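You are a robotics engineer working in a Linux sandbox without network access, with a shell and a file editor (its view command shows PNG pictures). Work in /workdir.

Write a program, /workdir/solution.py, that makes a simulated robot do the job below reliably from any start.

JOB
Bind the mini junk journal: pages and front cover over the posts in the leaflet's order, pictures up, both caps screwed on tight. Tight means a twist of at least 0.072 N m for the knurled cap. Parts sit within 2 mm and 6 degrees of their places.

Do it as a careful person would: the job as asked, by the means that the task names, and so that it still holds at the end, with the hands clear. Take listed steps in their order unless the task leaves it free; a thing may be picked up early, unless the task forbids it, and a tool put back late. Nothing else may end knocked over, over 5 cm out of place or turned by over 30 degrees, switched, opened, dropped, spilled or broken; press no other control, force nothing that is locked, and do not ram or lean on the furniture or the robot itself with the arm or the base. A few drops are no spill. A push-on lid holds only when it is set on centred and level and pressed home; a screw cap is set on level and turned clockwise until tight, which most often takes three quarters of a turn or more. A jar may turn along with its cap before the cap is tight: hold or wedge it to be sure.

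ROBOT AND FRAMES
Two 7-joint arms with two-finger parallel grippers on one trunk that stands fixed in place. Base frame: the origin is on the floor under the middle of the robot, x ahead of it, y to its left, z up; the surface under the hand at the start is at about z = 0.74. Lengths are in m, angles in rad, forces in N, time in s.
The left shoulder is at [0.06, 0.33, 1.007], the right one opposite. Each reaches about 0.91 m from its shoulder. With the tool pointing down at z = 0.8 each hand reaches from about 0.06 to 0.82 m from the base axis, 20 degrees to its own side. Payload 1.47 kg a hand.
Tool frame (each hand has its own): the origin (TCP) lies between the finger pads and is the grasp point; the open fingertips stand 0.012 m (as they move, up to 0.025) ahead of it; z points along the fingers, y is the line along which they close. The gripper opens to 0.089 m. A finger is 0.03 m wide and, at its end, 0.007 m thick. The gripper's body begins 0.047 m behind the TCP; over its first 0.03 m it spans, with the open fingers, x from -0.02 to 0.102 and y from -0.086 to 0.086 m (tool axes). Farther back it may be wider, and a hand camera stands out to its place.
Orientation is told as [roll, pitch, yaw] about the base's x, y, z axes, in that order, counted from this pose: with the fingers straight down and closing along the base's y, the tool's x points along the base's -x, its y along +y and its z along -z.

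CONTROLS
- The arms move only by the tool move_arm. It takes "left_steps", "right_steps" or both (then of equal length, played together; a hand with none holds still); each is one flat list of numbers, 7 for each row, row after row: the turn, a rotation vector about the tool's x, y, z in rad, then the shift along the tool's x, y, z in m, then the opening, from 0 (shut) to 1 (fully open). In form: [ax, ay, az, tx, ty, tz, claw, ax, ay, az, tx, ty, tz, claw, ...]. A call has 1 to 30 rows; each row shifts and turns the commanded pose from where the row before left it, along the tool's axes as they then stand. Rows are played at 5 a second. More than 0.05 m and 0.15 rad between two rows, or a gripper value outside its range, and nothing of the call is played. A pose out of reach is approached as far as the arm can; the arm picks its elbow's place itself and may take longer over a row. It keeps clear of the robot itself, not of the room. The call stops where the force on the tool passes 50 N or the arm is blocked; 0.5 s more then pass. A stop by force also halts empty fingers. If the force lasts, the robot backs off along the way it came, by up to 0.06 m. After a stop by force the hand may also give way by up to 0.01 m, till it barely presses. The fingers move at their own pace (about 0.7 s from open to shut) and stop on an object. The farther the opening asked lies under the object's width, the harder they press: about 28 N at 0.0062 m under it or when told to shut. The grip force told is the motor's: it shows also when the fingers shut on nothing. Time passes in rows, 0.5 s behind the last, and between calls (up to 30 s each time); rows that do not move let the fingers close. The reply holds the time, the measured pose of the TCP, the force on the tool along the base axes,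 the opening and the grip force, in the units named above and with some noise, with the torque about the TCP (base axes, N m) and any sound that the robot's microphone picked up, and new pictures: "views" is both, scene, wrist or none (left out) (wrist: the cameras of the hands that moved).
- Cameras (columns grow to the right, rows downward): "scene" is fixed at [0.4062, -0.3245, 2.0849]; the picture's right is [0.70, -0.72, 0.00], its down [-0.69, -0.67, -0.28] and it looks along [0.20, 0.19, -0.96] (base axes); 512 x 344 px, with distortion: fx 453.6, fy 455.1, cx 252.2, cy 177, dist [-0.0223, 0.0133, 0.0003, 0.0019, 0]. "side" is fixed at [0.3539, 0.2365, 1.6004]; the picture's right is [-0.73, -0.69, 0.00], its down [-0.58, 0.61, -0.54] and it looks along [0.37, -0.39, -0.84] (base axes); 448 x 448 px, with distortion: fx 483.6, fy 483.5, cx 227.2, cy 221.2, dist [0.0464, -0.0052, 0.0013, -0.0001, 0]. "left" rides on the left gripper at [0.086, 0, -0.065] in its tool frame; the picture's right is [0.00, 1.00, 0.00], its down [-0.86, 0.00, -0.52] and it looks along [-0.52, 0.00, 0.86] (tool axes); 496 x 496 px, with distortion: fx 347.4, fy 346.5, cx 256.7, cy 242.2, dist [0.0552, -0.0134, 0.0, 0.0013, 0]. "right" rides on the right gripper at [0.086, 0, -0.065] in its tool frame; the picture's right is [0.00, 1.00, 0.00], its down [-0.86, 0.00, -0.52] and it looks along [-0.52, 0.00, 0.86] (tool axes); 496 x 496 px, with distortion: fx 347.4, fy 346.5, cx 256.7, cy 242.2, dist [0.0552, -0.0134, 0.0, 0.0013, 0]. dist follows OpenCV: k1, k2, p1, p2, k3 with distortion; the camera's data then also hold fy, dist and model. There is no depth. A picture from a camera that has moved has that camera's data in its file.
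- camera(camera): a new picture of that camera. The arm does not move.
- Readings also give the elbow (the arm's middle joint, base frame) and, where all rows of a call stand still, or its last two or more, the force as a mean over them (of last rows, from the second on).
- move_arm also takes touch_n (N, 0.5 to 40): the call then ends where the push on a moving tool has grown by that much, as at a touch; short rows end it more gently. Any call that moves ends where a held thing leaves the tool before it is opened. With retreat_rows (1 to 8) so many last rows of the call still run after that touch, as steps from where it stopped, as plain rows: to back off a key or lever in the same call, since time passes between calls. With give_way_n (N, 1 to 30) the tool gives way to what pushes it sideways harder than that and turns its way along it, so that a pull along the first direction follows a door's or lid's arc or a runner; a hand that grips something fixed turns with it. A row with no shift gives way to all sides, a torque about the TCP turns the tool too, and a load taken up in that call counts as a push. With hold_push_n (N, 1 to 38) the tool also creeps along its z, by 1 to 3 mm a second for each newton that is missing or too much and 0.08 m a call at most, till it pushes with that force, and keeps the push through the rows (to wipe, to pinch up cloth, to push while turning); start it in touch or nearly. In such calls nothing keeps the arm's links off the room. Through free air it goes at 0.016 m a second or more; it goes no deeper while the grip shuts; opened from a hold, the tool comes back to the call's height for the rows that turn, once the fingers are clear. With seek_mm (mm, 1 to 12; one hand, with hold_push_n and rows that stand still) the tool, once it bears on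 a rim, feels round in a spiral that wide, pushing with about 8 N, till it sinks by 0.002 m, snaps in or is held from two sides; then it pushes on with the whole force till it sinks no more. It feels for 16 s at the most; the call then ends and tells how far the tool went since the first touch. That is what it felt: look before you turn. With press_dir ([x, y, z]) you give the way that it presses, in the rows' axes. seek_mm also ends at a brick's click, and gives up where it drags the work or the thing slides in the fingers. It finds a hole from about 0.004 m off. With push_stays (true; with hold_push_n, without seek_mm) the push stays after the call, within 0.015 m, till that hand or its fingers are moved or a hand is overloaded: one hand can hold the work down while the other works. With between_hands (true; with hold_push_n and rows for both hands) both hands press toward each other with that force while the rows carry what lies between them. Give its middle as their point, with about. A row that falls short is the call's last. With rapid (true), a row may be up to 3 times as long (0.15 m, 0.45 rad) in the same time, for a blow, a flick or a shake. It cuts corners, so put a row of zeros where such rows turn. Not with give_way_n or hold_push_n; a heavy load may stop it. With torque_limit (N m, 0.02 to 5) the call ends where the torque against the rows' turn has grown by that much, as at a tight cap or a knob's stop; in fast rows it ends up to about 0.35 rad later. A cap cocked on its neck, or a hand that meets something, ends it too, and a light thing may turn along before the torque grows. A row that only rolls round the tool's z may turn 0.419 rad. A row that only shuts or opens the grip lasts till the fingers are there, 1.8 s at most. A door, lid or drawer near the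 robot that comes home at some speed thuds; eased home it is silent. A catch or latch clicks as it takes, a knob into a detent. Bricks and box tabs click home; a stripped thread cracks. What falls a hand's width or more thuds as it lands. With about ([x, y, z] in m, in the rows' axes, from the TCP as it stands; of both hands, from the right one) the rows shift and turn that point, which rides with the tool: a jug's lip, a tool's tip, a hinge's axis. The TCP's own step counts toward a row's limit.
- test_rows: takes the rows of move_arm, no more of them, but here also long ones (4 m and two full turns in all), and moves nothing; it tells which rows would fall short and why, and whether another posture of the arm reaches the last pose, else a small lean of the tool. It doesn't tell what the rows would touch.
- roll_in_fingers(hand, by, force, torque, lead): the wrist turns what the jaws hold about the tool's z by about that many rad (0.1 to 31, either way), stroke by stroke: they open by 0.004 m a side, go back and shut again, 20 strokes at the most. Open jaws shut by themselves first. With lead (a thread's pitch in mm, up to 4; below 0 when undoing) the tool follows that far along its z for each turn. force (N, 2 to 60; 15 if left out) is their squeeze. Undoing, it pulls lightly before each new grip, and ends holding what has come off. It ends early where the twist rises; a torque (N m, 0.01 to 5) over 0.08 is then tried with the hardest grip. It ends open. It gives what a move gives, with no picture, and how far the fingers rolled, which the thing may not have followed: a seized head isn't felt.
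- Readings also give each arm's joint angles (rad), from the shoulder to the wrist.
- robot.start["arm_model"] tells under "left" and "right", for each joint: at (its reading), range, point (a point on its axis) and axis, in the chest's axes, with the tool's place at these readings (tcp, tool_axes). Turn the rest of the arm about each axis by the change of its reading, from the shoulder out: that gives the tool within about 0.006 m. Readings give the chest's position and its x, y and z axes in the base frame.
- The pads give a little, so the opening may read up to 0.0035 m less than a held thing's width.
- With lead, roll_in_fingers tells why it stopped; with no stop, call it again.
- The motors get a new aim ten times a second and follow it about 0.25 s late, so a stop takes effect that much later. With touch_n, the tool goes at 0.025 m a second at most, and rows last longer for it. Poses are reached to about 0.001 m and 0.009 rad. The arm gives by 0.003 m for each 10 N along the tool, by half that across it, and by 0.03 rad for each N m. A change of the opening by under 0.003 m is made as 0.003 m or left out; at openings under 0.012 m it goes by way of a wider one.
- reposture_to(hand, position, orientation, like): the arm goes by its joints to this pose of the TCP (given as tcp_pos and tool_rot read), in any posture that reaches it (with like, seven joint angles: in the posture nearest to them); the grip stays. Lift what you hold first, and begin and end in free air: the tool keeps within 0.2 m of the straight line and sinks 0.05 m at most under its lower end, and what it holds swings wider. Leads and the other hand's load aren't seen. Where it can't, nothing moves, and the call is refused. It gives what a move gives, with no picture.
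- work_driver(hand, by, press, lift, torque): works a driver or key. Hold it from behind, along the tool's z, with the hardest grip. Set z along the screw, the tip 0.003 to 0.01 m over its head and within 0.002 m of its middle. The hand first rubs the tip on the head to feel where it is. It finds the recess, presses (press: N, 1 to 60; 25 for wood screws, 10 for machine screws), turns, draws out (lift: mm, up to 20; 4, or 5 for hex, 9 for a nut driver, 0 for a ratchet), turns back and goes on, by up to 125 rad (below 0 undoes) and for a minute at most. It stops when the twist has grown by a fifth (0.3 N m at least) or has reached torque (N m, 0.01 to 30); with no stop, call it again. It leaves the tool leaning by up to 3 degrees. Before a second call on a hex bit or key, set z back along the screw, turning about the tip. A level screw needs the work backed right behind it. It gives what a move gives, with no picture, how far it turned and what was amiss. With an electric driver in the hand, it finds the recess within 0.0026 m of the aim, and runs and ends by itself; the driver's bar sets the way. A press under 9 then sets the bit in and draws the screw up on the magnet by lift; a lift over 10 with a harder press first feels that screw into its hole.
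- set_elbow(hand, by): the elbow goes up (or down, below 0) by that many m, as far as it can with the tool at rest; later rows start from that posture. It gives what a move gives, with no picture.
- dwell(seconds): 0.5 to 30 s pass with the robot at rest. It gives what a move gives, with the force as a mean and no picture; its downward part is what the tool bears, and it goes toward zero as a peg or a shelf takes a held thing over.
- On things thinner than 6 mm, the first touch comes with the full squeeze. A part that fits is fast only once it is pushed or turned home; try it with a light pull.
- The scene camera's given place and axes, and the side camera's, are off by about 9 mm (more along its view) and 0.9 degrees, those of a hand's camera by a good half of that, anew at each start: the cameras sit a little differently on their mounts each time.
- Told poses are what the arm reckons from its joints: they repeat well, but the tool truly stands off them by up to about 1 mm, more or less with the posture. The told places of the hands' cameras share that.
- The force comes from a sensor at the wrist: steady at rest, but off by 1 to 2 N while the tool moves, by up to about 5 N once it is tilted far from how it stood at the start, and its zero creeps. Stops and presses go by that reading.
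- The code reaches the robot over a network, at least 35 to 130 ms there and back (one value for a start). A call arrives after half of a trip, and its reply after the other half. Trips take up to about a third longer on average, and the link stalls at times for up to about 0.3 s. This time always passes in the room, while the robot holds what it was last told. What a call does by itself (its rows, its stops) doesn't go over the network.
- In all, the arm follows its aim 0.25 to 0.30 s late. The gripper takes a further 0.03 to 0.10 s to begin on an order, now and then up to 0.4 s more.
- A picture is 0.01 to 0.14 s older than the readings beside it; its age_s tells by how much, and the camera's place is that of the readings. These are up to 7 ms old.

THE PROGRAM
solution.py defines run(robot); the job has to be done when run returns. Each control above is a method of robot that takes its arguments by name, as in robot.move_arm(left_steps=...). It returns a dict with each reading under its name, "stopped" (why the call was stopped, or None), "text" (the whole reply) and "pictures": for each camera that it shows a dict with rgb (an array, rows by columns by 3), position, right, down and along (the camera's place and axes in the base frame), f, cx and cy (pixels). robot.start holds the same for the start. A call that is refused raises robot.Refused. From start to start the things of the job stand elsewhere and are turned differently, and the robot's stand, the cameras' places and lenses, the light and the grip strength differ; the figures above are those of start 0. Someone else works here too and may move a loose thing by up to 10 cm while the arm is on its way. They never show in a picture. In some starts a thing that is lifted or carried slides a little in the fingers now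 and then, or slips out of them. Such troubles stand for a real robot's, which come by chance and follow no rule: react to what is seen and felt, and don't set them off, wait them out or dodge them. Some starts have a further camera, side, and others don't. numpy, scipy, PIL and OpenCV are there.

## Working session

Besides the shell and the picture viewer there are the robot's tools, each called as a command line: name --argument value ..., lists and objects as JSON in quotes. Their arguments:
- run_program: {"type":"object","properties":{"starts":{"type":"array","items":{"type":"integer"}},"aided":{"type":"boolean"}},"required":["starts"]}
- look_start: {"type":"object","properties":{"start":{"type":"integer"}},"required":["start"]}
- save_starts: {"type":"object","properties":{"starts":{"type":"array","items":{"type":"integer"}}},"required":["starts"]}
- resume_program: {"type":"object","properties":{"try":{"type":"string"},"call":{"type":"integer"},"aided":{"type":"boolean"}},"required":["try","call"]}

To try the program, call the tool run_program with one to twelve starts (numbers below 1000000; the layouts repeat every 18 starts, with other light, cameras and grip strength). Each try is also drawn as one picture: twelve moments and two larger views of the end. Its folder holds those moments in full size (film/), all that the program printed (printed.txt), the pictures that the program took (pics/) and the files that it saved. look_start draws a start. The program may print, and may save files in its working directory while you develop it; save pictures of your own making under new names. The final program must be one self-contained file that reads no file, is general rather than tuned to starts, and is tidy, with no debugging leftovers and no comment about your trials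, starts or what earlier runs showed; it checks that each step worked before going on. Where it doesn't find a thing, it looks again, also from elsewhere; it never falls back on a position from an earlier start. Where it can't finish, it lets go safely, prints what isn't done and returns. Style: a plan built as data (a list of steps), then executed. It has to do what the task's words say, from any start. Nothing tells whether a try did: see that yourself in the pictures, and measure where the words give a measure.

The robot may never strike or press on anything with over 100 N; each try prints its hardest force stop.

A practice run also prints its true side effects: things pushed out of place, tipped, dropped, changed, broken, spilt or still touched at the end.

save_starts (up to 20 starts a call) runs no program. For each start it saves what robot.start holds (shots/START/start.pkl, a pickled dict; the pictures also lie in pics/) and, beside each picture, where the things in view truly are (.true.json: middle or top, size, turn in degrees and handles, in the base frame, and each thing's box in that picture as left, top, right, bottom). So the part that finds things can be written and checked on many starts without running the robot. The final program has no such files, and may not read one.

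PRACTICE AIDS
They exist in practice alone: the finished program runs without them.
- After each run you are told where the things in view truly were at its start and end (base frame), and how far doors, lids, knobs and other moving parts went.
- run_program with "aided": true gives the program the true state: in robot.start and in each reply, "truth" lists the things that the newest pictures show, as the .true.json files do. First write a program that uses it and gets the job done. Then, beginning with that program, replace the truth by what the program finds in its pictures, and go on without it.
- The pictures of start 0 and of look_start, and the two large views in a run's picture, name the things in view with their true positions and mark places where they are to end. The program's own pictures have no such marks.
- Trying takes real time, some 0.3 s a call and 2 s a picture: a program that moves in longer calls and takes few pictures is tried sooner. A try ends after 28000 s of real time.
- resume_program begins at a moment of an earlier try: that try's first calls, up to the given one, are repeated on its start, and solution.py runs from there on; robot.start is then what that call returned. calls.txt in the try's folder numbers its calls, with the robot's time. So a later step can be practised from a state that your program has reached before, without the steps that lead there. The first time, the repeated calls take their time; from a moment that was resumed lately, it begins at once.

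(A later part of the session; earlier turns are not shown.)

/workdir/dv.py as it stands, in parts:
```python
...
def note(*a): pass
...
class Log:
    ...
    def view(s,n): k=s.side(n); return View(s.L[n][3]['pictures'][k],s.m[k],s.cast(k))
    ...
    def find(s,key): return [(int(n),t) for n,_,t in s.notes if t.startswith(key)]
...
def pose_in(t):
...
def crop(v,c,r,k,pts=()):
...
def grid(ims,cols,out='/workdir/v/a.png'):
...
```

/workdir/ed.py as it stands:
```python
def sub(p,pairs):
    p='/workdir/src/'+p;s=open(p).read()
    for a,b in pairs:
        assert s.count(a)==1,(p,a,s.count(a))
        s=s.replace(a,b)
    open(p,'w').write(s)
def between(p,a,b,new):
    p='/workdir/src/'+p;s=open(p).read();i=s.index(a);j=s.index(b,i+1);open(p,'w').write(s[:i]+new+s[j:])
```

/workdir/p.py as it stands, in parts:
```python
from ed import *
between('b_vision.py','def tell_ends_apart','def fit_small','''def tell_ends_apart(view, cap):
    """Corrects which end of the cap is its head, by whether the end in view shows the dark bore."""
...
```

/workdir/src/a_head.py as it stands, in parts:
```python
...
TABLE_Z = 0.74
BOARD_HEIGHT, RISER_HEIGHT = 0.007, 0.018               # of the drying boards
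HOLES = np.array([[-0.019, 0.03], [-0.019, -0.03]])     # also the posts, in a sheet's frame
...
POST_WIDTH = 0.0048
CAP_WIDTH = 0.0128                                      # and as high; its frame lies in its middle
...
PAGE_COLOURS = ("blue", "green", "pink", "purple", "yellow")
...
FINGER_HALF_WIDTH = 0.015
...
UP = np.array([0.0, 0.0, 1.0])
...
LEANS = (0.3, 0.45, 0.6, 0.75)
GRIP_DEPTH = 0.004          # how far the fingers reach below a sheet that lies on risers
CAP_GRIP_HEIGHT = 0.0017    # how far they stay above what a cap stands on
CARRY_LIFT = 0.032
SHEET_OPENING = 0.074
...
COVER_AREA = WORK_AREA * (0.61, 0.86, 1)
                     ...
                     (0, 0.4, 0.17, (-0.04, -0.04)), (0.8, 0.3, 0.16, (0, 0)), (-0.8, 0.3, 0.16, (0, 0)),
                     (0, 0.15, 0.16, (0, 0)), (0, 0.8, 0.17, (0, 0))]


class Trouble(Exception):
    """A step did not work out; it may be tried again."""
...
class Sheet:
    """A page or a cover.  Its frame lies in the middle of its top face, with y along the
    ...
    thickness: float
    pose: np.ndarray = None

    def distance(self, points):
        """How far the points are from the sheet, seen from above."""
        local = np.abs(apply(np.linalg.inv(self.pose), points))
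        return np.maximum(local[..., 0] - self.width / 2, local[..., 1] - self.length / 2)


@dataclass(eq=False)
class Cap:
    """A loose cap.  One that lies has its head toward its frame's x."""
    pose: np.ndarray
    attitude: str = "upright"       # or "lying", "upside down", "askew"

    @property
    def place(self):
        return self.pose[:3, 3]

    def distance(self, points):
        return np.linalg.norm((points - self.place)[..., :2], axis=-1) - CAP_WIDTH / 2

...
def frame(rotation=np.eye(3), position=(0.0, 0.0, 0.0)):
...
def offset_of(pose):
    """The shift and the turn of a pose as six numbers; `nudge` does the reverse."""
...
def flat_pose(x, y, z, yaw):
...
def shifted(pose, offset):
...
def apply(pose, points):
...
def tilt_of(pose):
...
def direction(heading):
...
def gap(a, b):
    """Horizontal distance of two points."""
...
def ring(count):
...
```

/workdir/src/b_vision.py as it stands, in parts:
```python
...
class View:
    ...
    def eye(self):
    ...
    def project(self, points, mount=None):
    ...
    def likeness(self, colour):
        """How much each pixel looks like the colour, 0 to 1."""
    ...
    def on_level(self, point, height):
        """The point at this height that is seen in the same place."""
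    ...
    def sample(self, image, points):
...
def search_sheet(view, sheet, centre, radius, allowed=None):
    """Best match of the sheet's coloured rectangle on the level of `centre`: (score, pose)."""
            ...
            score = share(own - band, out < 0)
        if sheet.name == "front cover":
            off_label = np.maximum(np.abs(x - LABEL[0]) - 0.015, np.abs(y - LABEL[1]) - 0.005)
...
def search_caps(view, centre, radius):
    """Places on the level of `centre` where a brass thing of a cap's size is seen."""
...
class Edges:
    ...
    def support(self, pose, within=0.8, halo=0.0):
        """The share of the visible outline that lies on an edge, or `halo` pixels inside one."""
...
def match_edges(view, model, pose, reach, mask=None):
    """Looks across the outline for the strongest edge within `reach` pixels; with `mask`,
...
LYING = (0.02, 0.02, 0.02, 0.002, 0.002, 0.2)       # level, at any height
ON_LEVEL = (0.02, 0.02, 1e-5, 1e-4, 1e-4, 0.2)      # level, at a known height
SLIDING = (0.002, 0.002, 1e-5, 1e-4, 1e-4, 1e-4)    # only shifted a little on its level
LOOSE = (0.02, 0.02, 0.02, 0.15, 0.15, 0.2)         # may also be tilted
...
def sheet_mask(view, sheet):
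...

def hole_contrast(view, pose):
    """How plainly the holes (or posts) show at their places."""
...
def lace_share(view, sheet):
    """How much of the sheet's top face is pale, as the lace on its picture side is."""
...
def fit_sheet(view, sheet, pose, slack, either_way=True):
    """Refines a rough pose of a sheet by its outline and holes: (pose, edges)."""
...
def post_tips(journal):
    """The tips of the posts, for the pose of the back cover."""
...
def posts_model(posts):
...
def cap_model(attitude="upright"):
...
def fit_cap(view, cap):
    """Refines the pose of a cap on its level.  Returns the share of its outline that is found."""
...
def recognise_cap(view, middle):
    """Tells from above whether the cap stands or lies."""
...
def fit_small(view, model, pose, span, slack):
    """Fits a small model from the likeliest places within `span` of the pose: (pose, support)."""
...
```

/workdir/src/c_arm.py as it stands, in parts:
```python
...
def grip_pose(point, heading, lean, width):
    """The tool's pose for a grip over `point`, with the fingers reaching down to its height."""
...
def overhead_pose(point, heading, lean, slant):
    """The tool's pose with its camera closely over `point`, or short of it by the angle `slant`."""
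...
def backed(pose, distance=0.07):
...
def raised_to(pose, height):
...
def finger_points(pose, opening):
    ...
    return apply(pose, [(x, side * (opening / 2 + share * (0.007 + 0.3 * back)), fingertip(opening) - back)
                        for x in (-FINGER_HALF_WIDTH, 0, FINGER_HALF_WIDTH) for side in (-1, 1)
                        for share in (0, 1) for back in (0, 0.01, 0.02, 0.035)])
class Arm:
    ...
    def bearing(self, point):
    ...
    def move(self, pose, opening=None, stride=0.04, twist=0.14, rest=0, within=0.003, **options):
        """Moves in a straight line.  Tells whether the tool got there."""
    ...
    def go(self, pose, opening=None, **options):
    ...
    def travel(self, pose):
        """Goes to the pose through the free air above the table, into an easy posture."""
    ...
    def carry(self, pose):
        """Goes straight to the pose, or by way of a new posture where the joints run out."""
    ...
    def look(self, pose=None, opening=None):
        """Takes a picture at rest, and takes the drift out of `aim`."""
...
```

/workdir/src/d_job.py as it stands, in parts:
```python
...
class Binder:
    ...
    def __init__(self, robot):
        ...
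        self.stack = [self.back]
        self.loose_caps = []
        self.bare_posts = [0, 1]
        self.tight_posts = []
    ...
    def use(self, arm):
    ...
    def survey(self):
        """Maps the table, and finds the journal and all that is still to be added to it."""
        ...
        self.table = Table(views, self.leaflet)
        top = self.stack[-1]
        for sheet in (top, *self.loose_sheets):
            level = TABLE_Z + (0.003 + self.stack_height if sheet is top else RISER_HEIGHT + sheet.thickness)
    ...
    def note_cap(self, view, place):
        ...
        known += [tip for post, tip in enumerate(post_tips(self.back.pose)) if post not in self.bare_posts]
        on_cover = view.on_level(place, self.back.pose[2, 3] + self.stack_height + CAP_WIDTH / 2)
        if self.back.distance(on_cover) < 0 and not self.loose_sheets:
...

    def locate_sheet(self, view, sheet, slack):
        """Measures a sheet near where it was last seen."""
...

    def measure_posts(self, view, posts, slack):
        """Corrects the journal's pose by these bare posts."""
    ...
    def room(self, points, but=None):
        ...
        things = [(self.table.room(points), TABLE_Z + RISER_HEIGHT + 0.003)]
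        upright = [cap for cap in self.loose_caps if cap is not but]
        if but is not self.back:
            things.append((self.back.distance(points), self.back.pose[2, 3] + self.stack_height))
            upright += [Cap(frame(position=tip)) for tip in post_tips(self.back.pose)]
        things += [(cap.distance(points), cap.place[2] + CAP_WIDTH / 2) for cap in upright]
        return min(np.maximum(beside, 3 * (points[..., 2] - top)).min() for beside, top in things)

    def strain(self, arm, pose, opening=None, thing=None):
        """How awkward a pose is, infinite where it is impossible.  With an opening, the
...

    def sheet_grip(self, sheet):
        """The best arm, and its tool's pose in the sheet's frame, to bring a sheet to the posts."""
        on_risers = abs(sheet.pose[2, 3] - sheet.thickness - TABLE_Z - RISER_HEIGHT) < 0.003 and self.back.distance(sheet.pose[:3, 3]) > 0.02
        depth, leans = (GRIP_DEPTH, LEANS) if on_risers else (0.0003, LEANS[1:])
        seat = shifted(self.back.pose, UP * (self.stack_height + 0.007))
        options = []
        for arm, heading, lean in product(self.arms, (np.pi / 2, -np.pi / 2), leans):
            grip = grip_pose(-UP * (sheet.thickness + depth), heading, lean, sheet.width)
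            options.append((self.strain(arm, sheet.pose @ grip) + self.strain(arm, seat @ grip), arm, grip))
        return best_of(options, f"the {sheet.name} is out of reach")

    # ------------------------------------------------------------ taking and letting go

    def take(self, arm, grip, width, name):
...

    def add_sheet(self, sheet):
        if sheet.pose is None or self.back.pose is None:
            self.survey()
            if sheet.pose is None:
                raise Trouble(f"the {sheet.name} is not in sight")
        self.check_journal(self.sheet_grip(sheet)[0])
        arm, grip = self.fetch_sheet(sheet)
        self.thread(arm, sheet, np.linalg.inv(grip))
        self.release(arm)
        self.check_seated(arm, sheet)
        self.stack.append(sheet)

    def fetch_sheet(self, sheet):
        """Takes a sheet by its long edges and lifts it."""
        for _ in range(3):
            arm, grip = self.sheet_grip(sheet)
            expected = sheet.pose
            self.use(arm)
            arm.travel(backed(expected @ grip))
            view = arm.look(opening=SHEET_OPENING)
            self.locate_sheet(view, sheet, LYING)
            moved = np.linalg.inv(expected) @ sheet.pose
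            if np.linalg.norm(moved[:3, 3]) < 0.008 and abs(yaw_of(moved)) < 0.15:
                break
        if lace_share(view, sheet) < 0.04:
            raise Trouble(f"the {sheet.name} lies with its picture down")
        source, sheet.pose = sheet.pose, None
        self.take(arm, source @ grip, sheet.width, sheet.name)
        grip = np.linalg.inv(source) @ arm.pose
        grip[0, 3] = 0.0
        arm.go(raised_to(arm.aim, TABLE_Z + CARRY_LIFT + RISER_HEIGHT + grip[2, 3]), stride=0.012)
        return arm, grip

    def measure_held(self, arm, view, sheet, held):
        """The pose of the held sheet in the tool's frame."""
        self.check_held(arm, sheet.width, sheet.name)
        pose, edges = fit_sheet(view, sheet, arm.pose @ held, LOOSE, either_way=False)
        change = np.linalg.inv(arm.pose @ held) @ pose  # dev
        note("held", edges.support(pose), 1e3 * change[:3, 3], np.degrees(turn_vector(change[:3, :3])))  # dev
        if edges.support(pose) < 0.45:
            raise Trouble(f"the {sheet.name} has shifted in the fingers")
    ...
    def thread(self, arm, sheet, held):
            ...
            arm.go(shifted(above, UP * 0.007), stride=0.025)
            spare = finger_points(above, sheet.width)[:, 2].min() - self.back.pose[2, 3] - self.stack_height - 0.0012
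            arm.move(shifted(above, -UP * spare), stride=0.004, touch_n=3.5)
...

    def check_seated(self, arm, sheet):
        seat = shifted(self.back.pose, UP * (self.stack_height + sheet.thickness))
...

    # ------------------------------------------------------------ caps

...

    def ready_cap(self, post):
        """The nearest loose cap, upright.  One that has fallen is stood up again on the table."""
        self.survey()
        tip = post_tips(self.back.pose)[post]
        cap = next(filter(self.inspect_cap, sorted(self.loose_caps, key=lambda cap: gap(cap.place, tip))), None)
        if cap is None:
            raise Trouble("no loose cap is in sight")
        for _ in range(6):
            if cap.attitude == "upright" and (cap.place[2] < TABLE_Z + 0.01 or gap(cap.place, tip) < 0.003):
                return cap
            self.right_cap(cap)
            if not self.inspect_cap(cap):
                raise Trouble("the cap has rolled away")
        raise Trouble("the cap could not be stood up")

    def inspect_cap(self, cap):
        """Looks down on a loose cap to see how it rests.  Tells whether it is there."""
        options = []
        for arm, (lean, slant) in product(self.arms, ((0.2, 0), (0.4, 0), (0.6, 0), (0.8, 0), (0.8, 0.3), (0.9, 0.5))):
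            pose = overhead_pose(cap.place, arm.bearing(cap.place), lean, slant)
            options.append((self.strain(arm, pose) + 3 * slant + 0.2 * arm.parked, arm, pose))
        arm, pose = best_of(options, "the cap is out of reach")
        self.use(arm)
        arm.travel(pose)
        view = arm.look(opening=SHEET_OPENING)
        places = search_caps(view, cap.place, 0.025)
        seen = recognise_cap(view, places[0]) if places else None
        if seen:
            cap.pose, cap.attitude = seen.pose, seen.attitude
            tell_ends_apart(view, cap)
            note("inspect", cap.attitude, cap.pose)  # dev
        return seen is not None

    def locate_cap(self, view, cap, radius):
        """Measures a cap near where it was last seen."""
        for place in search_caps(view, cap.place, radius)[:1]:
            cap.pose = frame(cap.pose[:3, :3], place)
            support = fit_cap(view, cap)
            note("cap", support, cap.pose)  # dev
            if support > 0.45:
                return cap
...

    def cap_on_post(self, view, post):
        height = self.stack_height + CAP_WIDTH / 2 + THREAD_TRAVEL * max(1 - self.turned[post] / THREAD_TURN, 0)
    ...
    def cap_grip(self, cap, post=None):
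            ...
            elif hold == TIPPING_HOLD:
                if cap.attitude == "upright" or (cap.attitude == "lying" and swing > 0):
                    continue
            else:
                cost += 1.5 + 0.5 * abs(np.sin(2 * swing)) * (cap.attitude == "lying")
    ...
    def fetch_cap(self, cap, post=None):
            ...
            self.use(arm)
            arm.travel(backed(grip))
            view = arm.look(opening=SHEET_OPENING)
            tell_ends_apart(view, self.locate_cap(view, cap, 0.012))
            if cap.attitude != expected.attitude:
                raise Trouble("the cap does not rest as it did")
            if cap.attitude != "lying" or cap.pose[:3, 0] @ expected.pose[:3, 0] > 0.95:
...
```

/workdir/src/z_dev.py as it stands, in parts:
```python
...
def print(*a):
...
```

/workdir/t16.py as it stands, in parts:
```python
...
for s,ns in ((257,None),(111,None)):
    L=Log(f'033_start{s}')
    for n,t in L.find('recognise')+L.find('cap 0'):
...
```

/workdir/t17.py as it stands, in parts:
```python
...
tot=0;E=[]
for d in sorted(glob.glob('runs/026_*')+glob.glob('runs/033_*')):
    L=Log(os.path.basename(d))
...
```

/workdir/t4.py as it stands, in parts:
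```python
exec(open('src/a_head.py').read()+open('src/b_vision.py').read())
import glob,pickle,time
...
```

```bash
cd /workdir; cat > t18.py <<'E'
from dv import *
ims=[]
for s,ns,pose,att in ((201,(245,264,283),(.6262,-.1848,.762,0),'upright'),(111,(333,349,361,363,375,387),(.6184,-.2051,.762,-138),'lying'),(8,(233,),(.629,-.1893,.762,0),'upright'),(257,(343,),(.7095,.0797,.762,142),'lying')):
    L=Log(f'033_start{s}')
    for n in ns:
        v=L.view(n);cap=Cap(flat_pose(*pose[:3],np.radians(pose[3])),att)
        p0=cap.pose
        sup=fit_cap(v,cap)
        e=match_edges(v,cap_model(att),cap.pose,2,v.yellowness)
        pts=v.project(apply(cap.pose,e.points))
        im=crop(v,pose[:3],35,5,[(pts,(0,255,0)),(e.pixels[e.found],(0,0,255))]); cv2.putText(im,f'{s} {n} {sup:.2f} {1e3*gap(cap.place,pose):.1f}',(2,14),0,0.5,(0,0,255),1); ims.append(im)
grid(ims,4)
E
python3 t18.py
```

```text
(no output)
```

View /workdir/v/a.png

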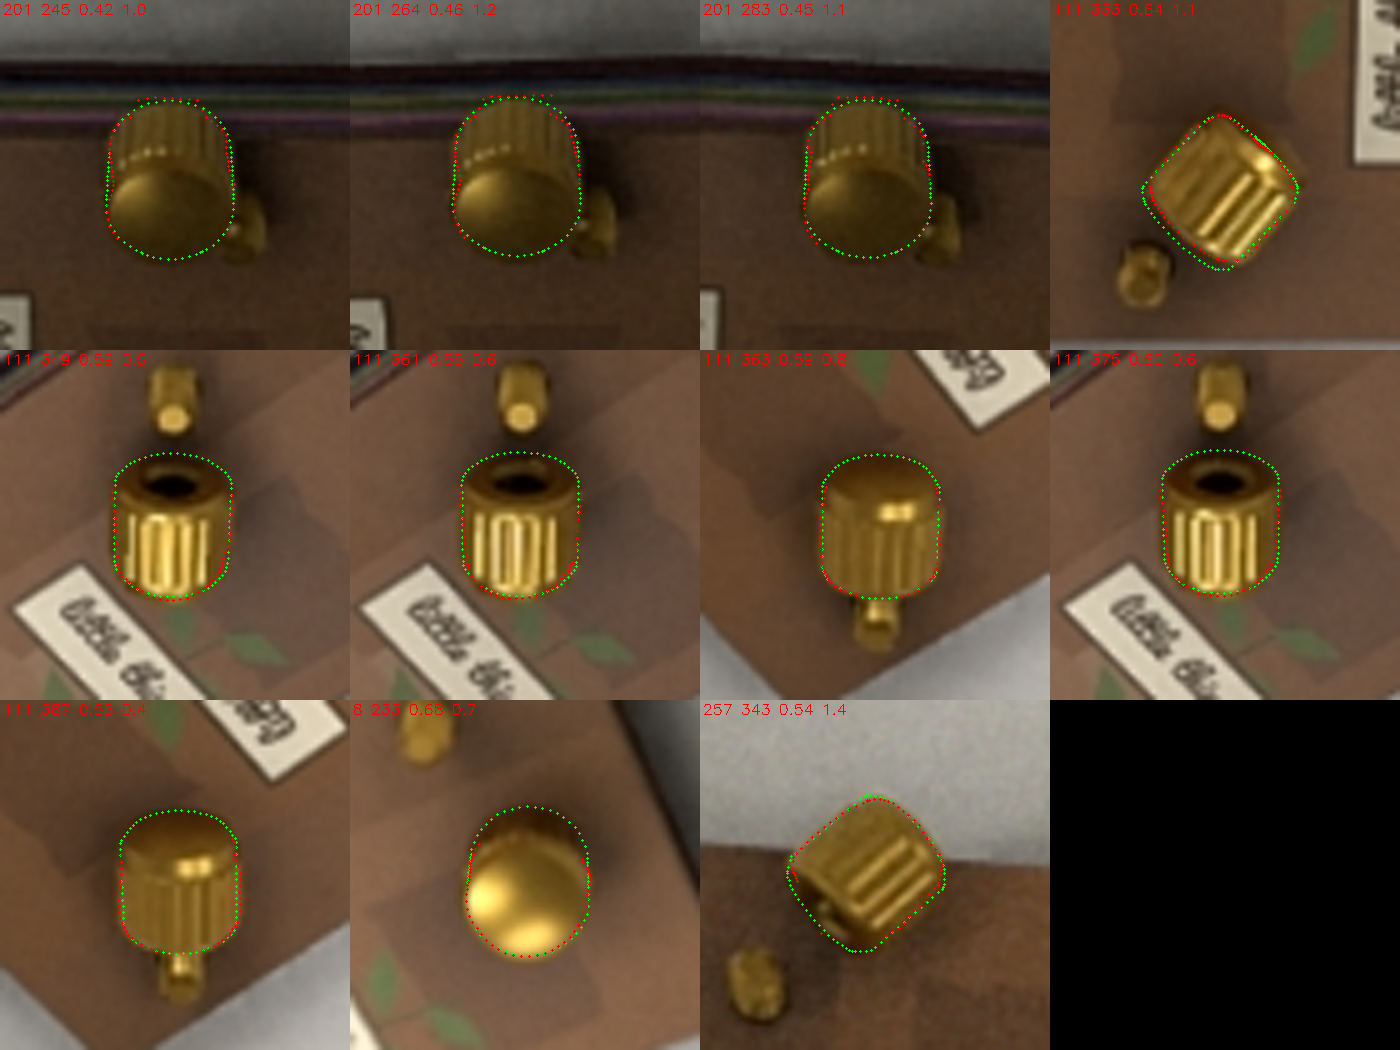

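```bash
cd /workdir; python3 - <<'E'
from ed import *
between('d_job.py','    def ready_cap','    def cap_on_post','''    def ready_cap(self, post):
        """A loose cap, upright.  One that has fallen is stood up again on the table."""
        self.survey()
        tip = post_tips(self.back.pose)[post]
        caps = sorted(self.loose_caps, key=lambda cap: (self.back.distance(cap.place) > 0, gap(cap.place, tip)))
        cap = next(filter(self.inspect_cap, caps), None)
        if cap is None:
            raise Trouble("no loose cap is in sight")
        for _ in range(6):
            if cap.attitude == "upright" and (cap.place[2] < TABLE_Z + 0.01 or gap(cap.place, tip) < 0.003):
                return cap
            self.right_cap(cap)
            if not self.inspect_cap(cap):
                raise Trouble("the cap has rolled away")
        raise Trouble("the cap could not be stood up")

    def inspect_cap(self, cap):
        """Looks down on a loose cap to see how it rests.  Tells whether it is there."""
        options = []
        for arm, (lean, slant) in product(self.arms, OVERHEAD_VIEWS):
            pose = overhead_pose(cap.place, arm.bearing(cap.place), lean, slant)
            options.append((self.strain(arm, pose) + 3 * slant + 0.2 * arm.parked, arm, pose))
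        arm, pose = best_of(options, "the cap is out of reach")
        self.use(arm)
        arm.travel(pose)
        view = arm.look(opening=SHEET_OPENING)
        for place in search_caps(view, cap.place, 0.025)[:1]:
            seen = recognise_cap(view, self.cap_middle(arm, view, place))
            cap.pose, cap.attitude = seen.pose, seen.attitude
            note("inspect", cap.attitude, cap.pose)  # dev
            return True
        return False

    def cap_middle(self, arm, view, place):
        """Where a cap is that is seen at this place; off the bare table that takes a second look."""
        middles = [view.on_level(place, level + CAP_WIDTH / 2)
                   for level in (TABLE_Z, TABLE_Z + BOARD_HEIGHT, TABLE_Z + RISER_HEIGHT, self.stack_top)]
        if view.sample(view.likeness("table"), middles[0] + 0.012 * ring(24)).mean() > 0.8:
            return middles[0]
        if self.back.distance(middles[3]) < 0.01:
            middles = [middles[0], middles[3]]
        aside = arm.look(min((arm.aim @ frame(position=(0, side, 0)) for side in (-0.05, 0.05)),
                             key=lambda pose: self.strain(arm, pose)))
        misses = [min((gap(middle, seen) for seen in search_caps(aside, middle, 0.015)), default=np.inf)
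                  for middle in middles]
        note("levels", 1e3 * np.array(misses))  # dev
        return middles[np.argmin(misses)]

    def locate_cap(self, view, cap, radius):
        """Measures a cap near where it was last seen."""
        starts = [cap.place, *search_caps(view, cap.place, radius)[:1]]
        guesses = [Cap(frame(cap.pose[:3, :3], start), cap.attitude) for start in starts]
        supports = [fit_cap(view, guess) for guess in guesses]
        note("cap", supports, guesses[np.argmax(supports)].pose)  # dev
        if max(supports) < 0.35:
            raise Trouble("the cap is not where it should be")
        cap.pose = guesses[np.argmax(supports)].pose
        return cap

''')
sub('d_job.py',[('''                if cap.attitude == "upright" or (cap.attitude == "lying" and swing > 0):
                    continue
''','''                if cap.attitude != "upside down" and (cap.attitude != "lying" or swing > 0):
                    continue
'''),
('''            arm.travel(backed(grip))
            view = arm.look(opening=SHEET_OPENING)
            tell_ends''','''            arm.travel(backed(grip))
            if cap.attitude == "askew":
                break
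            view = arm.look(opening=SHEET_OPENING)
            tell_ends'''),
('''    @property
    def loose_sheets''','''    @property
    def stack_top(self):
        return self.back.pose[2, 3] + self.stack_height

    @property
    def loose_sheets'''),
('view.on_level(place, self.back.pose[2, 3] + self.stack_height + CAP_WIDTH / 2)','view.on_level(place, self.stack_top + CAP_WIDTH / 2)'),
('''        upright = [cap for cap in self.loose_caps if cap is not but]
        if but is not self.back:
            things.append((self.back.distance(points), self.back.pose[2, 3] + self.stack_height))
            upright += [Cap(frame(position=tip)) for tip in post_tips(self.back.pose)]
        things += [(cap.distance(points), cap.place[2] + CAP_WIDTH / 2) for cap in upright]
''','''        things += [(cap.distance(points), cap.place[2] + CAP_WIDTH / 2) for cap in self.loose_caps if cap is not but]
        if but is not self.back:
            things.append((self.back.distance(points), self.stack_top))
            for post, tip in enumerate(post_tips(self.back.pose)):
                width, top = (POST_WIDTH, tip[2]) if post in self.bare_posts else (CAP_WIDTH, tip[2] + CAP_WIDTH / 2)
                things.append((np.linalg.norm((points - tip)[..., :2], axis=-1) - width / 2, top))
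'''),
('.min() - self.back.pose[2, 3] - self.stack_height - 0.0012','.min() - self.stack_top - 0.0012'),
])
sub('c_arm.py',[('for x in (-FINGER_HALF_WIDTH, 0, FINGER_HALF_WIDTH) for side in (-1, 1)','for x in np.linspace(-FINGER_HALF_WIDTH, FINGER_HALF_WIDTH, 5) for side in (-1, 1)')])
sub('a_head.py',[('''(0, 0.15, 0.16, (0, 0)), (0, 0.8, 0.17, (0, 0))]
''','''(0, 0.15, 0.16, (0, 0)), (0, 0.8, 0.17, (0, 0))]
OVERHEAD_VIEWS = [(0.2, 0), (0.4, 0), (0.6, 0), (0.8, 0), (0.8, 0.3), (0.9, 0.5)]       # lean and slant
''')])
E
cat > t18.py <<'E'
from dv import *
import os
# support of a cap model on bare posts (should be low), and page colour round the holes after seating
S=[];C=[]
for d in sorted(glob.glob('runs/026_*')+glob.glob('runs/033_*')):
    L=Log(os.path.basename(d))
    n0=L.find('== set the first')
    if not n0: continue
    for n,t in L.find('locate front')[1:2]:
        v=L.view(n);p=pose_in(t)
        for h in HOLES:
            S.append(fit_cap(v,Cap(p@frame(position=(*h,0.009)))))
    cols=re.findall(r"'(\w+)'",L.find('leaflet')[0][1])+['brown']
    for k,(n,t) in enumerate(L.find('seated')[:6]):
        v=L.view(n);back=pose_in([x for m,x in L.find('posts') if m<n][-1]);seat=shifted(back,UP*(0.002*(k+1)+0.001*(k==5)))
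        row=[]
        for h in np.c_[HOLES,[0,0]]:
            P=apply(seat,h+0.0055*ring(24));c=v.sample(v.clear,P)
            row+=[c.mean(),(v.sample(v.likeness(cols[k]),P)*c).sum()/max(c.sum(),1),(v.sample(v.likeness(cols[k-1] if k else 'maroon'),P)*c).sum()/max(c.sum(),1)]
        C.append((cols[k],row))
print(np.round(sorted(S)[-10:],2))
for c in PAGE_COLOURS+('brown',):
    R=np.array([r for k,r in C if k==c]);print(c,len(R),R.min(0),R.max(0))
E
python3 t18.py
```

```text
[0.17 0.17 0.17 0.18 0.18 0.18 0.18 0.19 0.19 0.21]
blue 19 [1.   0.83 0.   1.   0.79 0.  ] [1.   1.   0.   1.   0.83 0.  ]
green 19 [1.   0.84 0.   1.   0.78 0.12] [1.   1.   0.04 1.   0.8  0.16]
pink 19 [1.   0.86 0.   1.   0.77 0.  ] [1.   1.   0.   1.   0.96 0.  ]
purple 19 [1.   0.95 0.   1.   0.79 0.  ] [1.   1.   0.02 1.   0.83 0.05]
yellow 19 [1. 1. 0. 1. 1. 0.] [1. 1. 0. 1. 1. 0.]
brown 19 [1.   0.91 0.   1.   0.79 0.  ] [1.   1.   0.   1.   0.97 0.  ]
```

```bash
cd /workdir; grep -h "locate .* page\|locate front" runs/026_*/notes.txt runs/033_*/notes.txt | sed 's/[<>]//g' | awk '$(NF-1)>0.758{z=$(NF-1); if($4=="front") z-=0.001; print $(NF-5), $(NF-4), z}' | python3 -c "
import sys,numpy as np
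a=np.loadtxt(sys.stdin);print(len(a));print(np.percentile(a,[0,1,5,50,95,99,100],axis=0))"
```

```text
114
[[0.828    0.777    0.7594  ]
 [0.82943  0.83234  0.7594  ]
 [0.84565  0.866    0.7595  ]
 [0.867    0.938    0.7598  ]
 [0.89535  0.973    0.760635]
 [0.91122  0.98083  0.760787]
 [0.922    0.982    0.7608  ]]
```

```bash
cd /workdir; python3 - <<'E'
from ed import *
sub('a_head.py',[('''    pose: np.ndarray = None

    def distance''','''    pose: np.ndarray = None
    home: np.ndarray = None         # where it lay at first

    @property
    def level_pose(self):
        """The pose without its tilt, at the height of the lower long edge."""
        low = self.pose[2, 3] - abs(self.pose[2, 0]) * self.width / 2
        return flat_pose(*self.pose[:2, 3], low, np.arctan2(-self.pose[0, 1], self.pose[1, 1]))

    @property
    def span(self):
        """The width as seen from above."""
        return self.width * np.hypot(*self.pose[:2, 0])

    def overlaps(self, pose):
        """Whether it lies over a part of a sheet at this pose."""
        return self.pose is not None and self.distance(apply(pose, COVER_AREA)).min() < -0.002

    def distance''')])
between('d_job.py','        top = self.stack[-1]\n        for sheet in (top','        self.loose_caps = []\n        for view','''        top, last_seen = self.stack[-1], self.back.pose
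        for sheet in (top, *self.loose_sheets):
            level = TABLE_Z + (0.003 + self.stack_height if sheet is top else RISER_HEIGHT + sheet.thickness)
            found = [(*search_sheet(view, sheet, np.array([0.68, view.eye[1], level]), 0.33, self.table.covers), view)
                     for view in views]
            score, pose, view = max(found, key=lambda item: item[0])
            sheet.pose = fit_sheet(view, sheet, pose, ON_LEVEL)[0] if score > 0.6 else None
            sheet.home = sheet.pose if sheet.home is None else sheet.home
            note("survey", sheet.name, score, sheet.pose)  # dev
        self.back.pose = None if top.pose is None else shifted(top.pose, -UP * self.stack_height)
        if last_seen is not None and any(sheet.overlaps(last_seen) for sheet in self.loose_sheets):
            self.back.pose = last_seen
        if self.back.pose is None:
            raise Trouble("the back cover is not in sight")
''')
between('d_job.py','    def locate_sheet','    def measure_posts','''    def locate_sheet(self, view, sheet, *slacks):
        """Measures a sheet near where it was last seen, as freely as it takes."""
        score, rough = search_sheet(view, sheet, sheet.pose[:3, 3], 0.04)
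        sheet.pose, best = None, 0.4
        for slack in slacks:
            if score > 0.45 and best < 0.75:
                pose, edges = fit_sheet(view, sheet, rough, slack)
                note("locate", sheet.name, score, edges.support(pose), tilt_of(pose), pose)  # dev
                if edges.support(pose) > best:
                    sheet.pose, best = pose, edges.support(pose)
        if sheet.pose is None:
            raise Trouble(f"the {sheet.name} is not where it was")

''')
between('d_job.py','    def sheet_grip','    # ------------------------------------------------------------ taking','''    def sheet_grip(self, sheet):
        """The best arm, and its tool's pose in the sheet's level frame, to bring a sheet to the posts."""
        on_risers = (abs(sheet.pose[2, 3] - sheet.thickness - TABLE_Z - RISER_HEIGHT) < 0.0014
                     and tilt_of(sheet.pose) < LEVEL and not sheet.overlaps(self.back.pose))
        depth, leans = (GRIP_DEPTH, LEANS) if on_risers else (0.0003, LEANS[1:])
        seat = shifted(self.back.pose, UP * (self.stack_height + 0.007))
        options = []
        for arm, heading, lean in product(self.arms, (np.pi / 2, -np.pi / 2), leans):
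            grip = grip_pose(-UP * (sheet.thickness + depth), heading, lean, sheet.span)
            options.append((self.strain(arm, sheet.level_pose @ grip) + self.strain(arm, seat @ grip), arm, grip))
        return best_of(options, f"the {sheet.name} is out of reach")

''')
between('d_job.py','    def add_sheet','    def measure_held(','''    def add_sheet(self, sheet):
        if sheet.pose is None or self.back.pose is None:
            self.survey()
            if sheet.pose is None:
                raise Trouble(f"the {sheet.name} is not in sight")
        if not sheet.overlaps(self.back.pose):
            self.check_journal(self.sheet_grip(sheet)[0])
        arm, grip, view = self.approach_sheet(sheet)
        if not self.is_seated(view, sheet):
            if tilt_of(sheet.pose) > LEVEL:
                self.take_home(arm, sheet, grip)
                raise Trouble(f"the {sheet.name} lay askew, and is put back")
            self.thread(arm, sheet, self.lift_sheet(arm, sheet, grip))
            self.release(arm)
            if not self.is_seated(arm.look(backed(arm.aim, 0.045), SHEET_OPENING), sheet):
                raise Trouble(f"the {sheet.name} does not lie on the stack")
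        self.stack.append(sheet)

    def approach_sheet(self, sheet):
        """Brings a hand over a sheet and measures it from there: (arm, grip, view)."""
        for _ in range(3):
            arm, grip = self.sheet_grip(sheet)
            expected = sheet.level_pose @ grip
            self.use(arm)
            arm.travel(raised_to(backed(expected), TABLE_Z + 0.06))
            view = arm.look(opening=SHEET_OPENING)
            self.locate_sheet(view, sheet, LYING, LOOSE)
            moved = offset_of(np.linalg.inv(expected) @ sheet.level_pose @ self.sheet_grip(sheet)[1])
            if np.linalg.norm(moved[:3]) < 0.008 and np.linalg.norm(moved[3:]) < 0.16 and tilt_of(sheet.pose) < LEVEL:
                break
        if lace_share(view, sheet) < 0.04:
            raise Trouble(f"the {sheet.name} lies with its picture down")
        return arm, grip, view

    def lift_sheet(self, arm, sheet, grip):
        """Takes a sheet by its long edges and lifts it.  Returns its pose in the tool's frame."""
        source, span, sheet.pose = sheet.level_pose, sheet.span, None
        self.take(arm, source @ grip, span, sheet.name)
        grip = np.linalg.inv(source) @ arm.pose
        grip[0, 3] = 0.0
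        arm.go(raised_to(arm.aim, TABLE_Z + CARRY_LIFT + RISER_HEIGHT + grip[2, 3]), stride=0.012)
        return np.linalg.inv(grip)

    def take_home(self, arm, sheet, grip):
        """Puts a sheet that has fallen askew back where it lay at first."""
        self.lift_sheet(arm, sheet, grip)
        goal = min((sheet.home @ flat_pose(0, 0, 0, swing) @ grip for swing in (0, np.pi)),
                   key=lambda pose: self.strain(arm, pose))
        arm.carry(shifted(goal, UP * CARRY_LIFT))
        arm.move(goal, stride=0.01, touch_n=2)
        self.release(arm)

''')
between('d_job.py','    def check_seated','    # ------------------------------------------------------------ caps','''    def is_seated(self, view, sheet):
        """Whether the sheet lies flat on the stack, with its holes round the posts."""
        seat = shifted(self.back.pose, UP * (self.stack_height + sheet.thickness))
        round_posts = apply(seat, np.c_[HOLES, [0, 0]][:, None] + 0.0055 * ring(24))
        if view.sample(view.likeness(sheet.colour), round_posts).mean(axis=1).min() < 0.5:
            return False
        pose, edges = fit_sheet(view, sheet, seat, LOOSE, either_way=False)
        miss = offset_of(np.linalg.inv(seat) @ pose)
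        note("seated", edges.support(pose), 1e3 * miss[:3], np.degrees(miss[3:]))  # dev
        return edges.support(pose) > 0.4 and np.linalg.norm(miss[:3]) < 0.004 and np.linalg.norm(miss[3:]) < LEVEL

''')
sub('a_head.py',[('''GRIP_DEPTH = 0.004 ''','''LEVEL = 0.07                # the most tilt of a sheet that lies flat
GRIP_DEPTH = 0.004 ''')])
E
grep -h " seated " runs/026_*/notes.txt runs/033_*/notes.txt runs/019*/notes.txt | sed 's/[][]//g' | cut -d' ' -f4- | python3 -c "
import sys,numpy as np
np.set_printoptions(precision=2,suppress=True)
a=np.loadtxt(sys.stdin);print(len(a));a=np.c_[a,np.linalg.norm(a[:,1:4],axis=1),np.linalg.norm(a[:,4:7],axis=1)];print(np.percentile(a,[0,1,5,50,95,99,100],axis=0))"
```

```text
162
[[ 0.64 -0.86 -1.1  -1.5  -1.5  -3.8  -0.85  0.08  0.18]
 [ 0.68 -0.84 -0.82 -1.1  -1.34 -2.91 -0.63  0.14  0.23]
 [ 0.72 -0.74 -0.59 -0.79 -0.79 -1.4  -0.41  0.3   0.36]
 [ 0.82 -0.04 -0.01  0.97  0.42  0.15  0.05  1.22  1.39]
 [ 0.89  0.7   1.1   4.99  3.2   1.49  0.39  5.1   3.79]
 [ 0.9   0.8   1.3   5.44  4.24  1.94  0.57  5.57  4.65]
 [ 0.91  1.    1.4   5.6   4.7   3.5   0.74  5.69  5.12]]
```

```bash
cd /workdir; for d in runs/026_* ; do echo -n "$(basename $d) "; grep -h " seated " $d/notes.txt | sed 's/[][]//g' | awk '{printf "%5.1f/%4.1f,%4.1f  ", $7,$8,$9}'; echo; done; grep -h " down " runs/026_start100/notes.txt
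```

```text
026_start100   5.2/ 2.4,-0.2   -0.1/-0.5, 0.0    2.0/ 2.7,-1.2   -0.6/ 0.2, 0.4    1.7/ 0.9, 1.9    0.6/-0.1,-1.1  
026_start101   2.3/-0.6, 1.3   -0.3/-0.4,-0.2    2.7/ 2.8, 0.4    0.0/-0.2, 0.3   -0.1/-0.9,-0.6    0.9/ 0.4,-1.8  
026_start102   5.2/ 2.8, 0.4   -0.4/-0.8, 0.2    2.9/ 3.7,-0.9   -0.9/-0.5, 0.8    2.3/ 1.5,-0.5    1.2/ 0.0,-1.8  
026_start103   4.3/ 2.3, 0.1    0.0/-0.5, 0.2    1.7/ 2.6,-1.3    0.1/-0.6, 0.5    0.5/ 1.2,-0.0    0.8/-0.1,-1.2  
026_start104   4.9/ 3.0,-0.4   -0.3/-0.1, 0.2    1.6/ 1.7, 0.0   -0.4/ 0.3, 0.3    1.4/ 1.2, 1.1    0.6/ 0.5,-1.0  
026_start105   4.6/ 2.3, 0.6   -0.4/-0.5, 0.7    2.3/ 2.8, 0.1   -0.8/-0.3, 1.4    1.5/ 1.3, 0.4    0.9/ 0.2,-0.1  
026_start106 
026_start107   1.3/ 1.5, 1.0   -0.3/-0.5, 0.3    1.7/ 2.4,-0.4   -1.5/-0.6, 0.5   -0.8/-1.1,-0.4    1.6/ 0.4,-2.0  
026_start108   5.5/ 3.2, 0.3   -0.8/-0.9, 0.3    1.8/ 2.7, 0.3   -0.9/-0.5, 1.5    1.9/ 1.4, 1.6    0.4/ 0.1,-1.4  
026_start109   3.6/ 3.8, 1.7    0.1/-0.2,-0.5    1.9/ 2.0,-0.1   -0.2/-0.2,-0.0    0.9/ 0.7, 0.9    0.4/ 0.1,-0.7  
026_start110   4.6/ 2.4, 0.5   -0.1/-0.1,-0.1    1.2/ 1.8, 0.2    0.0/ 0.0, 0.9    1.2/ 1.1, 0.9    1.0/ 0.1,-0.7  
026_start111   4.6/ 2.6,-0.2   -0.7/-0.8, 0.2    3.0/ 1.0,-0.4   -0.4/ 0.0, 0.4    1.4/ 1.0, 1.8    1.4/ 0.6,-0.9  
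88 169s down False 18.2 [-0.0979 -0.0312 -17.6] [0.100 0.800 -0.500]
109 202s down False 16.8 [-0.0842 0.204 -16.9] [-0.500 0.100 0.0000]
130 238s down False 13.9 [0.307 -0.171 -13.8] [0.400 -0.100 -0.500]
151 271s down True 11.9 [0.653 -0.222 -4.5] [-0.400 0.100 0.200]
156 278s down False 11.5 [-0.347 -0.286 -11.6] [-0.600 0.400 -0.100]
177 311s down False 9.4 [-0.843 -0.227 -9.5] [0.600 0.0000 -0.300]
197 344s down False 8.0 [0.165 -0.224 -8.4] [-0.400 0.100 -0.100]
227 396s cap down True [0.200 -0.0073 -2.7] [0.700 -0.300 -0.100]
358 679s cap down True [0.485 0.0426 -2.0] [1.3 0.100 -0.400]
363 685s cap down True [-0.199 0.0280 -5.4] [1.8 -0.300 0.100]
```

```bash
cd /workdir; cat > t18.py <<'E'
from dv import *
import os
C=[]
for d in sorted(glob.glob('runs/026_*')+glob.glob('runs/033_*')):
    L=Log(os.path.basename(d))
    if not L.find('seated'): continue
    cols=re.findall(r"'(\w+)'",L.find('leaflet')[0][1])+['brown']
    for k,(n,t) in enumerate(L.find('seated')[:6]):
        v=L.view(n);back=pose_in([x for m,x in L.find('posts') if m<n][-1])
        row=[fit_small(v,posts_model((p,)),back,0.0025,SLIDING)[1] for p in (0,1)]
        row+=[fit_small(v,posts_model((p,)),back@frame(position=(0,(-0.012,0.012)[p],0)),0.0025,SLIDING)[1] for p in (0,1)]
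        C.append((cols[k],row))
for c in PAGE_COLOURS+('brown',):
    R=np.array([r for k,r in C if k==c]);print(c,len(R),R.min(0),R.max(0))
E
python3 t18.py
```

```text
blue 19 [0.71 0.66 0.   0.33] [1.   1.   0.74 0.95]
green 19 [0.66 0.58 0.   0.26] [1.   1.   0.75 0.92]
pink 19 [0.55 0.63 0.03 0.39] [0.93 1.   0.67 0.89]
purple 19 [0.51 0.58 0.   0.36] [1.   1.   0.87 0.84]
yellow 19 [0.64 0.67 0.   0.5 ] [0.95 1.   0.69 0.87]
brown 19 [0.68 0.59 0.   0.18] [1.   1.   0.67 0.59]
```

```bash
cd /workdir; python3 - <<'E'
from ed import *
sub('b_vision.py',[('''def hole_contrast(''','''def spine_match(view, sheet, pose):
    """How plainly the spine and the two corners at it are seen where the pose has them, up to 1."""
    mask, matches = sheet_mask(view, sheet), []
    spine = np.linspace((-sheet.width / 2, -0.04, 0), (-sheet.width / 2, 0.04, 0), 20)
    end = np.linspace((-0.023, sheet.length / 2, 0), (-0.013, sheet.length / 2, 0), 10)
    for points, normal in ((spine, (-1, 0, 0)), (end, (0, 1, 0)), (end * (1, -1, 1), (0, -1, 0))):
        inside, outside = (apply(pose, points + step * np.array(normal)) for step in (-0.004, 0.004))
        clear = view.sample(view.clear, inside) * view.sample(view.clear, outside) > 0.9
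        if clear.sum() > 4:
            matches.append((view.sample(mask, inside) - view.sample(mask, outside))[clear].mean())
    return min(matches, default=1.0)


def hole_contrast(''')])
E
cat > t18.py <<'E'
from dv import *
import os
C={};rng=np.random.default_rng(0)
B=Sheet("back cover","brown",0.056,0.096,0.003)
for d in sorted(glob.glob('runs/026_*')+glob.glob('runs/033_*')+glob.glob('runs/019_*')):
    L=Log(os.path.basename(d))
    if not L.find('seated'): continue
    cols=re.findall(r"'(\w+)'",L.find('leaflet')[0][1])
    sheets=[B]+[Sheet(c+' page',c,0.0544,0.094,0.002) for c in cols]+[Sheet("front cover","brown",0.056,0.096,0.003)]
    H=np.cumsum([0]+[s.thickness for s in sheets[1:]])
    seated=[n for n,t in L.find('seated')]
    def test(kind,n,k,back):
        v=L.view(n);p=shifted(back,UP*H[k])
        good=spine_match(v,sheets[k],p)
        bad=max(spine_match(v,sheets[k],shifted(p,direction(rng.uniform(0,7))*rng.uniform(0.008,0.1))) for _ in range(6))
        C.setdefault((kind,sheets[k].name),[]).append((good,bad))
        if good<0.5: print(d,kind,n,sheets[k].name,good)
    for n,t in L.find('posts'): test('peek',n,sum(m<n for m in seated),pose_in(t))
    for k,n in enumerate(seated[:6]): test('seat',n,k+1,pose_in([x for m,x in L.find('posts') if m<n][-1]))
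for k,R in C.items(): R=np.array(R);print(k,len(R),np.percentile(R[:,0],[0,5,50]),np.percentile(R[:,1],[50,95,100]))
E
python3 t18.py
```

```text
runs/019_start10 seat 186 purple page 0.32003954
runs/019_start11 seat 174 purple page 0.2999696
runs/019_start12 seat 178 purple page 0.3
runs/019_start15 seat 186 purple page 0.30771255
runs/019_start16 peek 188 purple page 0.41313934
runs/019_start16 seat 174 purple page 0.38629213
runs/019_start19 seat 184 purple page 0.3
runs/019_start20 peek 185 purple page 0.30447945
runs/019_start20 seat 172 purple page 0.35104173
runs/019_start21 peek 186 purple page 0.42857143
runs/019_start21 peek 191 purple page 0.42892733
runs/019_start21 seat 173 purple page 0.2610075
runs/026_start100 peek 195 purple page 0.42857143
runs/026_start100 peek 356 front cover 0.30842197
runs/026_start100 peek 361 front cover 0.3252902
runs/026_start100 seat 181 purple page 0.31602556
runs/026_start101 peek 193 purple page 0.49574247
runs/026_start101 seat 179 purple page 0.32766294
runs/026_start102 peek 197 purple page 0.3758403
runs/026_start102 seat 179 purple page 0.32498357
runs/026_start103 peek 197 purple page 0.39803696
runs/026_start103 seat 183 purple page 0.3
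runs/026_start104 peek 200 purple page 0.44993767
runs/026_start104 peek 215 purple page 0.49551603
runs/026_start104 peek 381 front cover 0.30250305
runs/026_start104 seat 186 purple page 0.29029965
runs/026_start105 peek 194 purple page 0.4855901
runs/026_start105 seat 181 purple page 0.29846832
runs/026_start107 seat 179 purple page 0.3625489
runs/026_start108 peek 197 purple page 0.32236266
runs/026_start108 seat 184 purple page 0.3233555
runs/026_start109 seat 178 purple page 0.2891393
runs/026_start110 seat 174 purple page 0.33339375
runs/026_start111 seat 174 purple page 0.3025419
runs/033_start103 peek 192 purple page 0.42857143
runs/033_start103 seat 178 purple page 0.3
runs/033_start106 peek 193 purple page 0.48277187
runs/033_start106 seat 174 purple page 0.2689247
runs/033_start111 peek 192 purple page 0.42857143
runs/033_start111 seat 179 purple page 0.2932954
runs/033_start201 peek 186 purple page 0.42857143
runs/033_start201 peek 191 purple page 0.4140625
runs/033_start201 seat 173 purple page 0.284375
runs/033_start234 peek 202 purple page 0.42857143
runs/033_start234 seat 189 purple page 0.30041543
runs/033_start255 seat 179 purple page 0.33192194
runs/033_start257 peek 634 front cover 0.29371345
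runs/033_start257 seat 183 purple page 0.26875
runs/033_start8 peek 190 purple page 0.47484937
runs/033_start8 seat 177 purple page 0.29974204
('peek', 'back cover') 30 [0.79 0.8  0.82] [0.53 1.   1.  ]
('peek', 'blue page') 29 [0.81 0.82 0.85] [0.76 1.   1.  ]
('peek', 'yellow page') 30 [1. 1. 1.] [1. 1. 1.]
('peek', 'green page') 39 [0.8  0.81 0.85] [1. 1. 1.]
('peek', 'pink page') 32 [0.8  0.8  0.85] [1. 1. 1.]
('peek', 'purple page') 40 [0.3  0.37 0.5 ] [1. 1. 1.]
('peek', 'front cover') 97 [0.29 0.56 0.86] [0. 1. 1.]
('seat', 'blue page') 27 [0.79 0.8  0.85] [0.   0.1  0.15]
('seat', 'yellow page') 27 [1. 1. 1.] [0.   0.01 0.05]
('seat', 'green page') 27 [0.8  0.83 0.9 ] [0.   0.11 0.12]
('seat', 'pink page') 27 [0.81 0.81 0.92] [0.   0.11 0.15]
('seat', 'purple page') 27 [0.26 0.27 0.3 ] [0.   0.04 0.1 ]
('seat', 'front cover') 27 [0.91 0.97 1.  ] [0.   0.01 0.13]
```

```bash
cd /workdir; cat > t19.py <<'E'
from dv import *
ims=[]
for r,n,h in (('026_start100',356,.013),('026_start104',381,.013),('033_start257',634,.013),('026_start100',195,.010),('019_start20',185,.01),('026_start100',86,0)):
    L=Log(r);t=[t for m,t in L.find('posts') if m==n][0];v=L.view(n);pose=shifted(pose_in(t),UP*h)
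    spine = np.linspace((-0.028, -0.04, 0), (-0.028, 0.04, 0), 20)
    end = np.linspace((-0.023, 0.047, 0), (-0.013, 0.047, 0), 10)
    im=v.rgb.astype(np.uint8)[...,::-1].copy()
    for points, normal in ((spine, (-1, 0, 0)), (end, (0, 1, 0)), (end * (1, -1, 1), (0, -1, 0))):
        for step,c in ((-0.004,(0,255,0)),(0.004,(0,0,255))):
            for p in v.project(apply(pose,points+step*np.array(normal))): cv2.circle(im,tuple(np.rint(p).astype(int).tolist()),1,c,-1)
    ims.append(im)
grid(ims,3)
E
python3 t19.py
```

```text
(no output)
```

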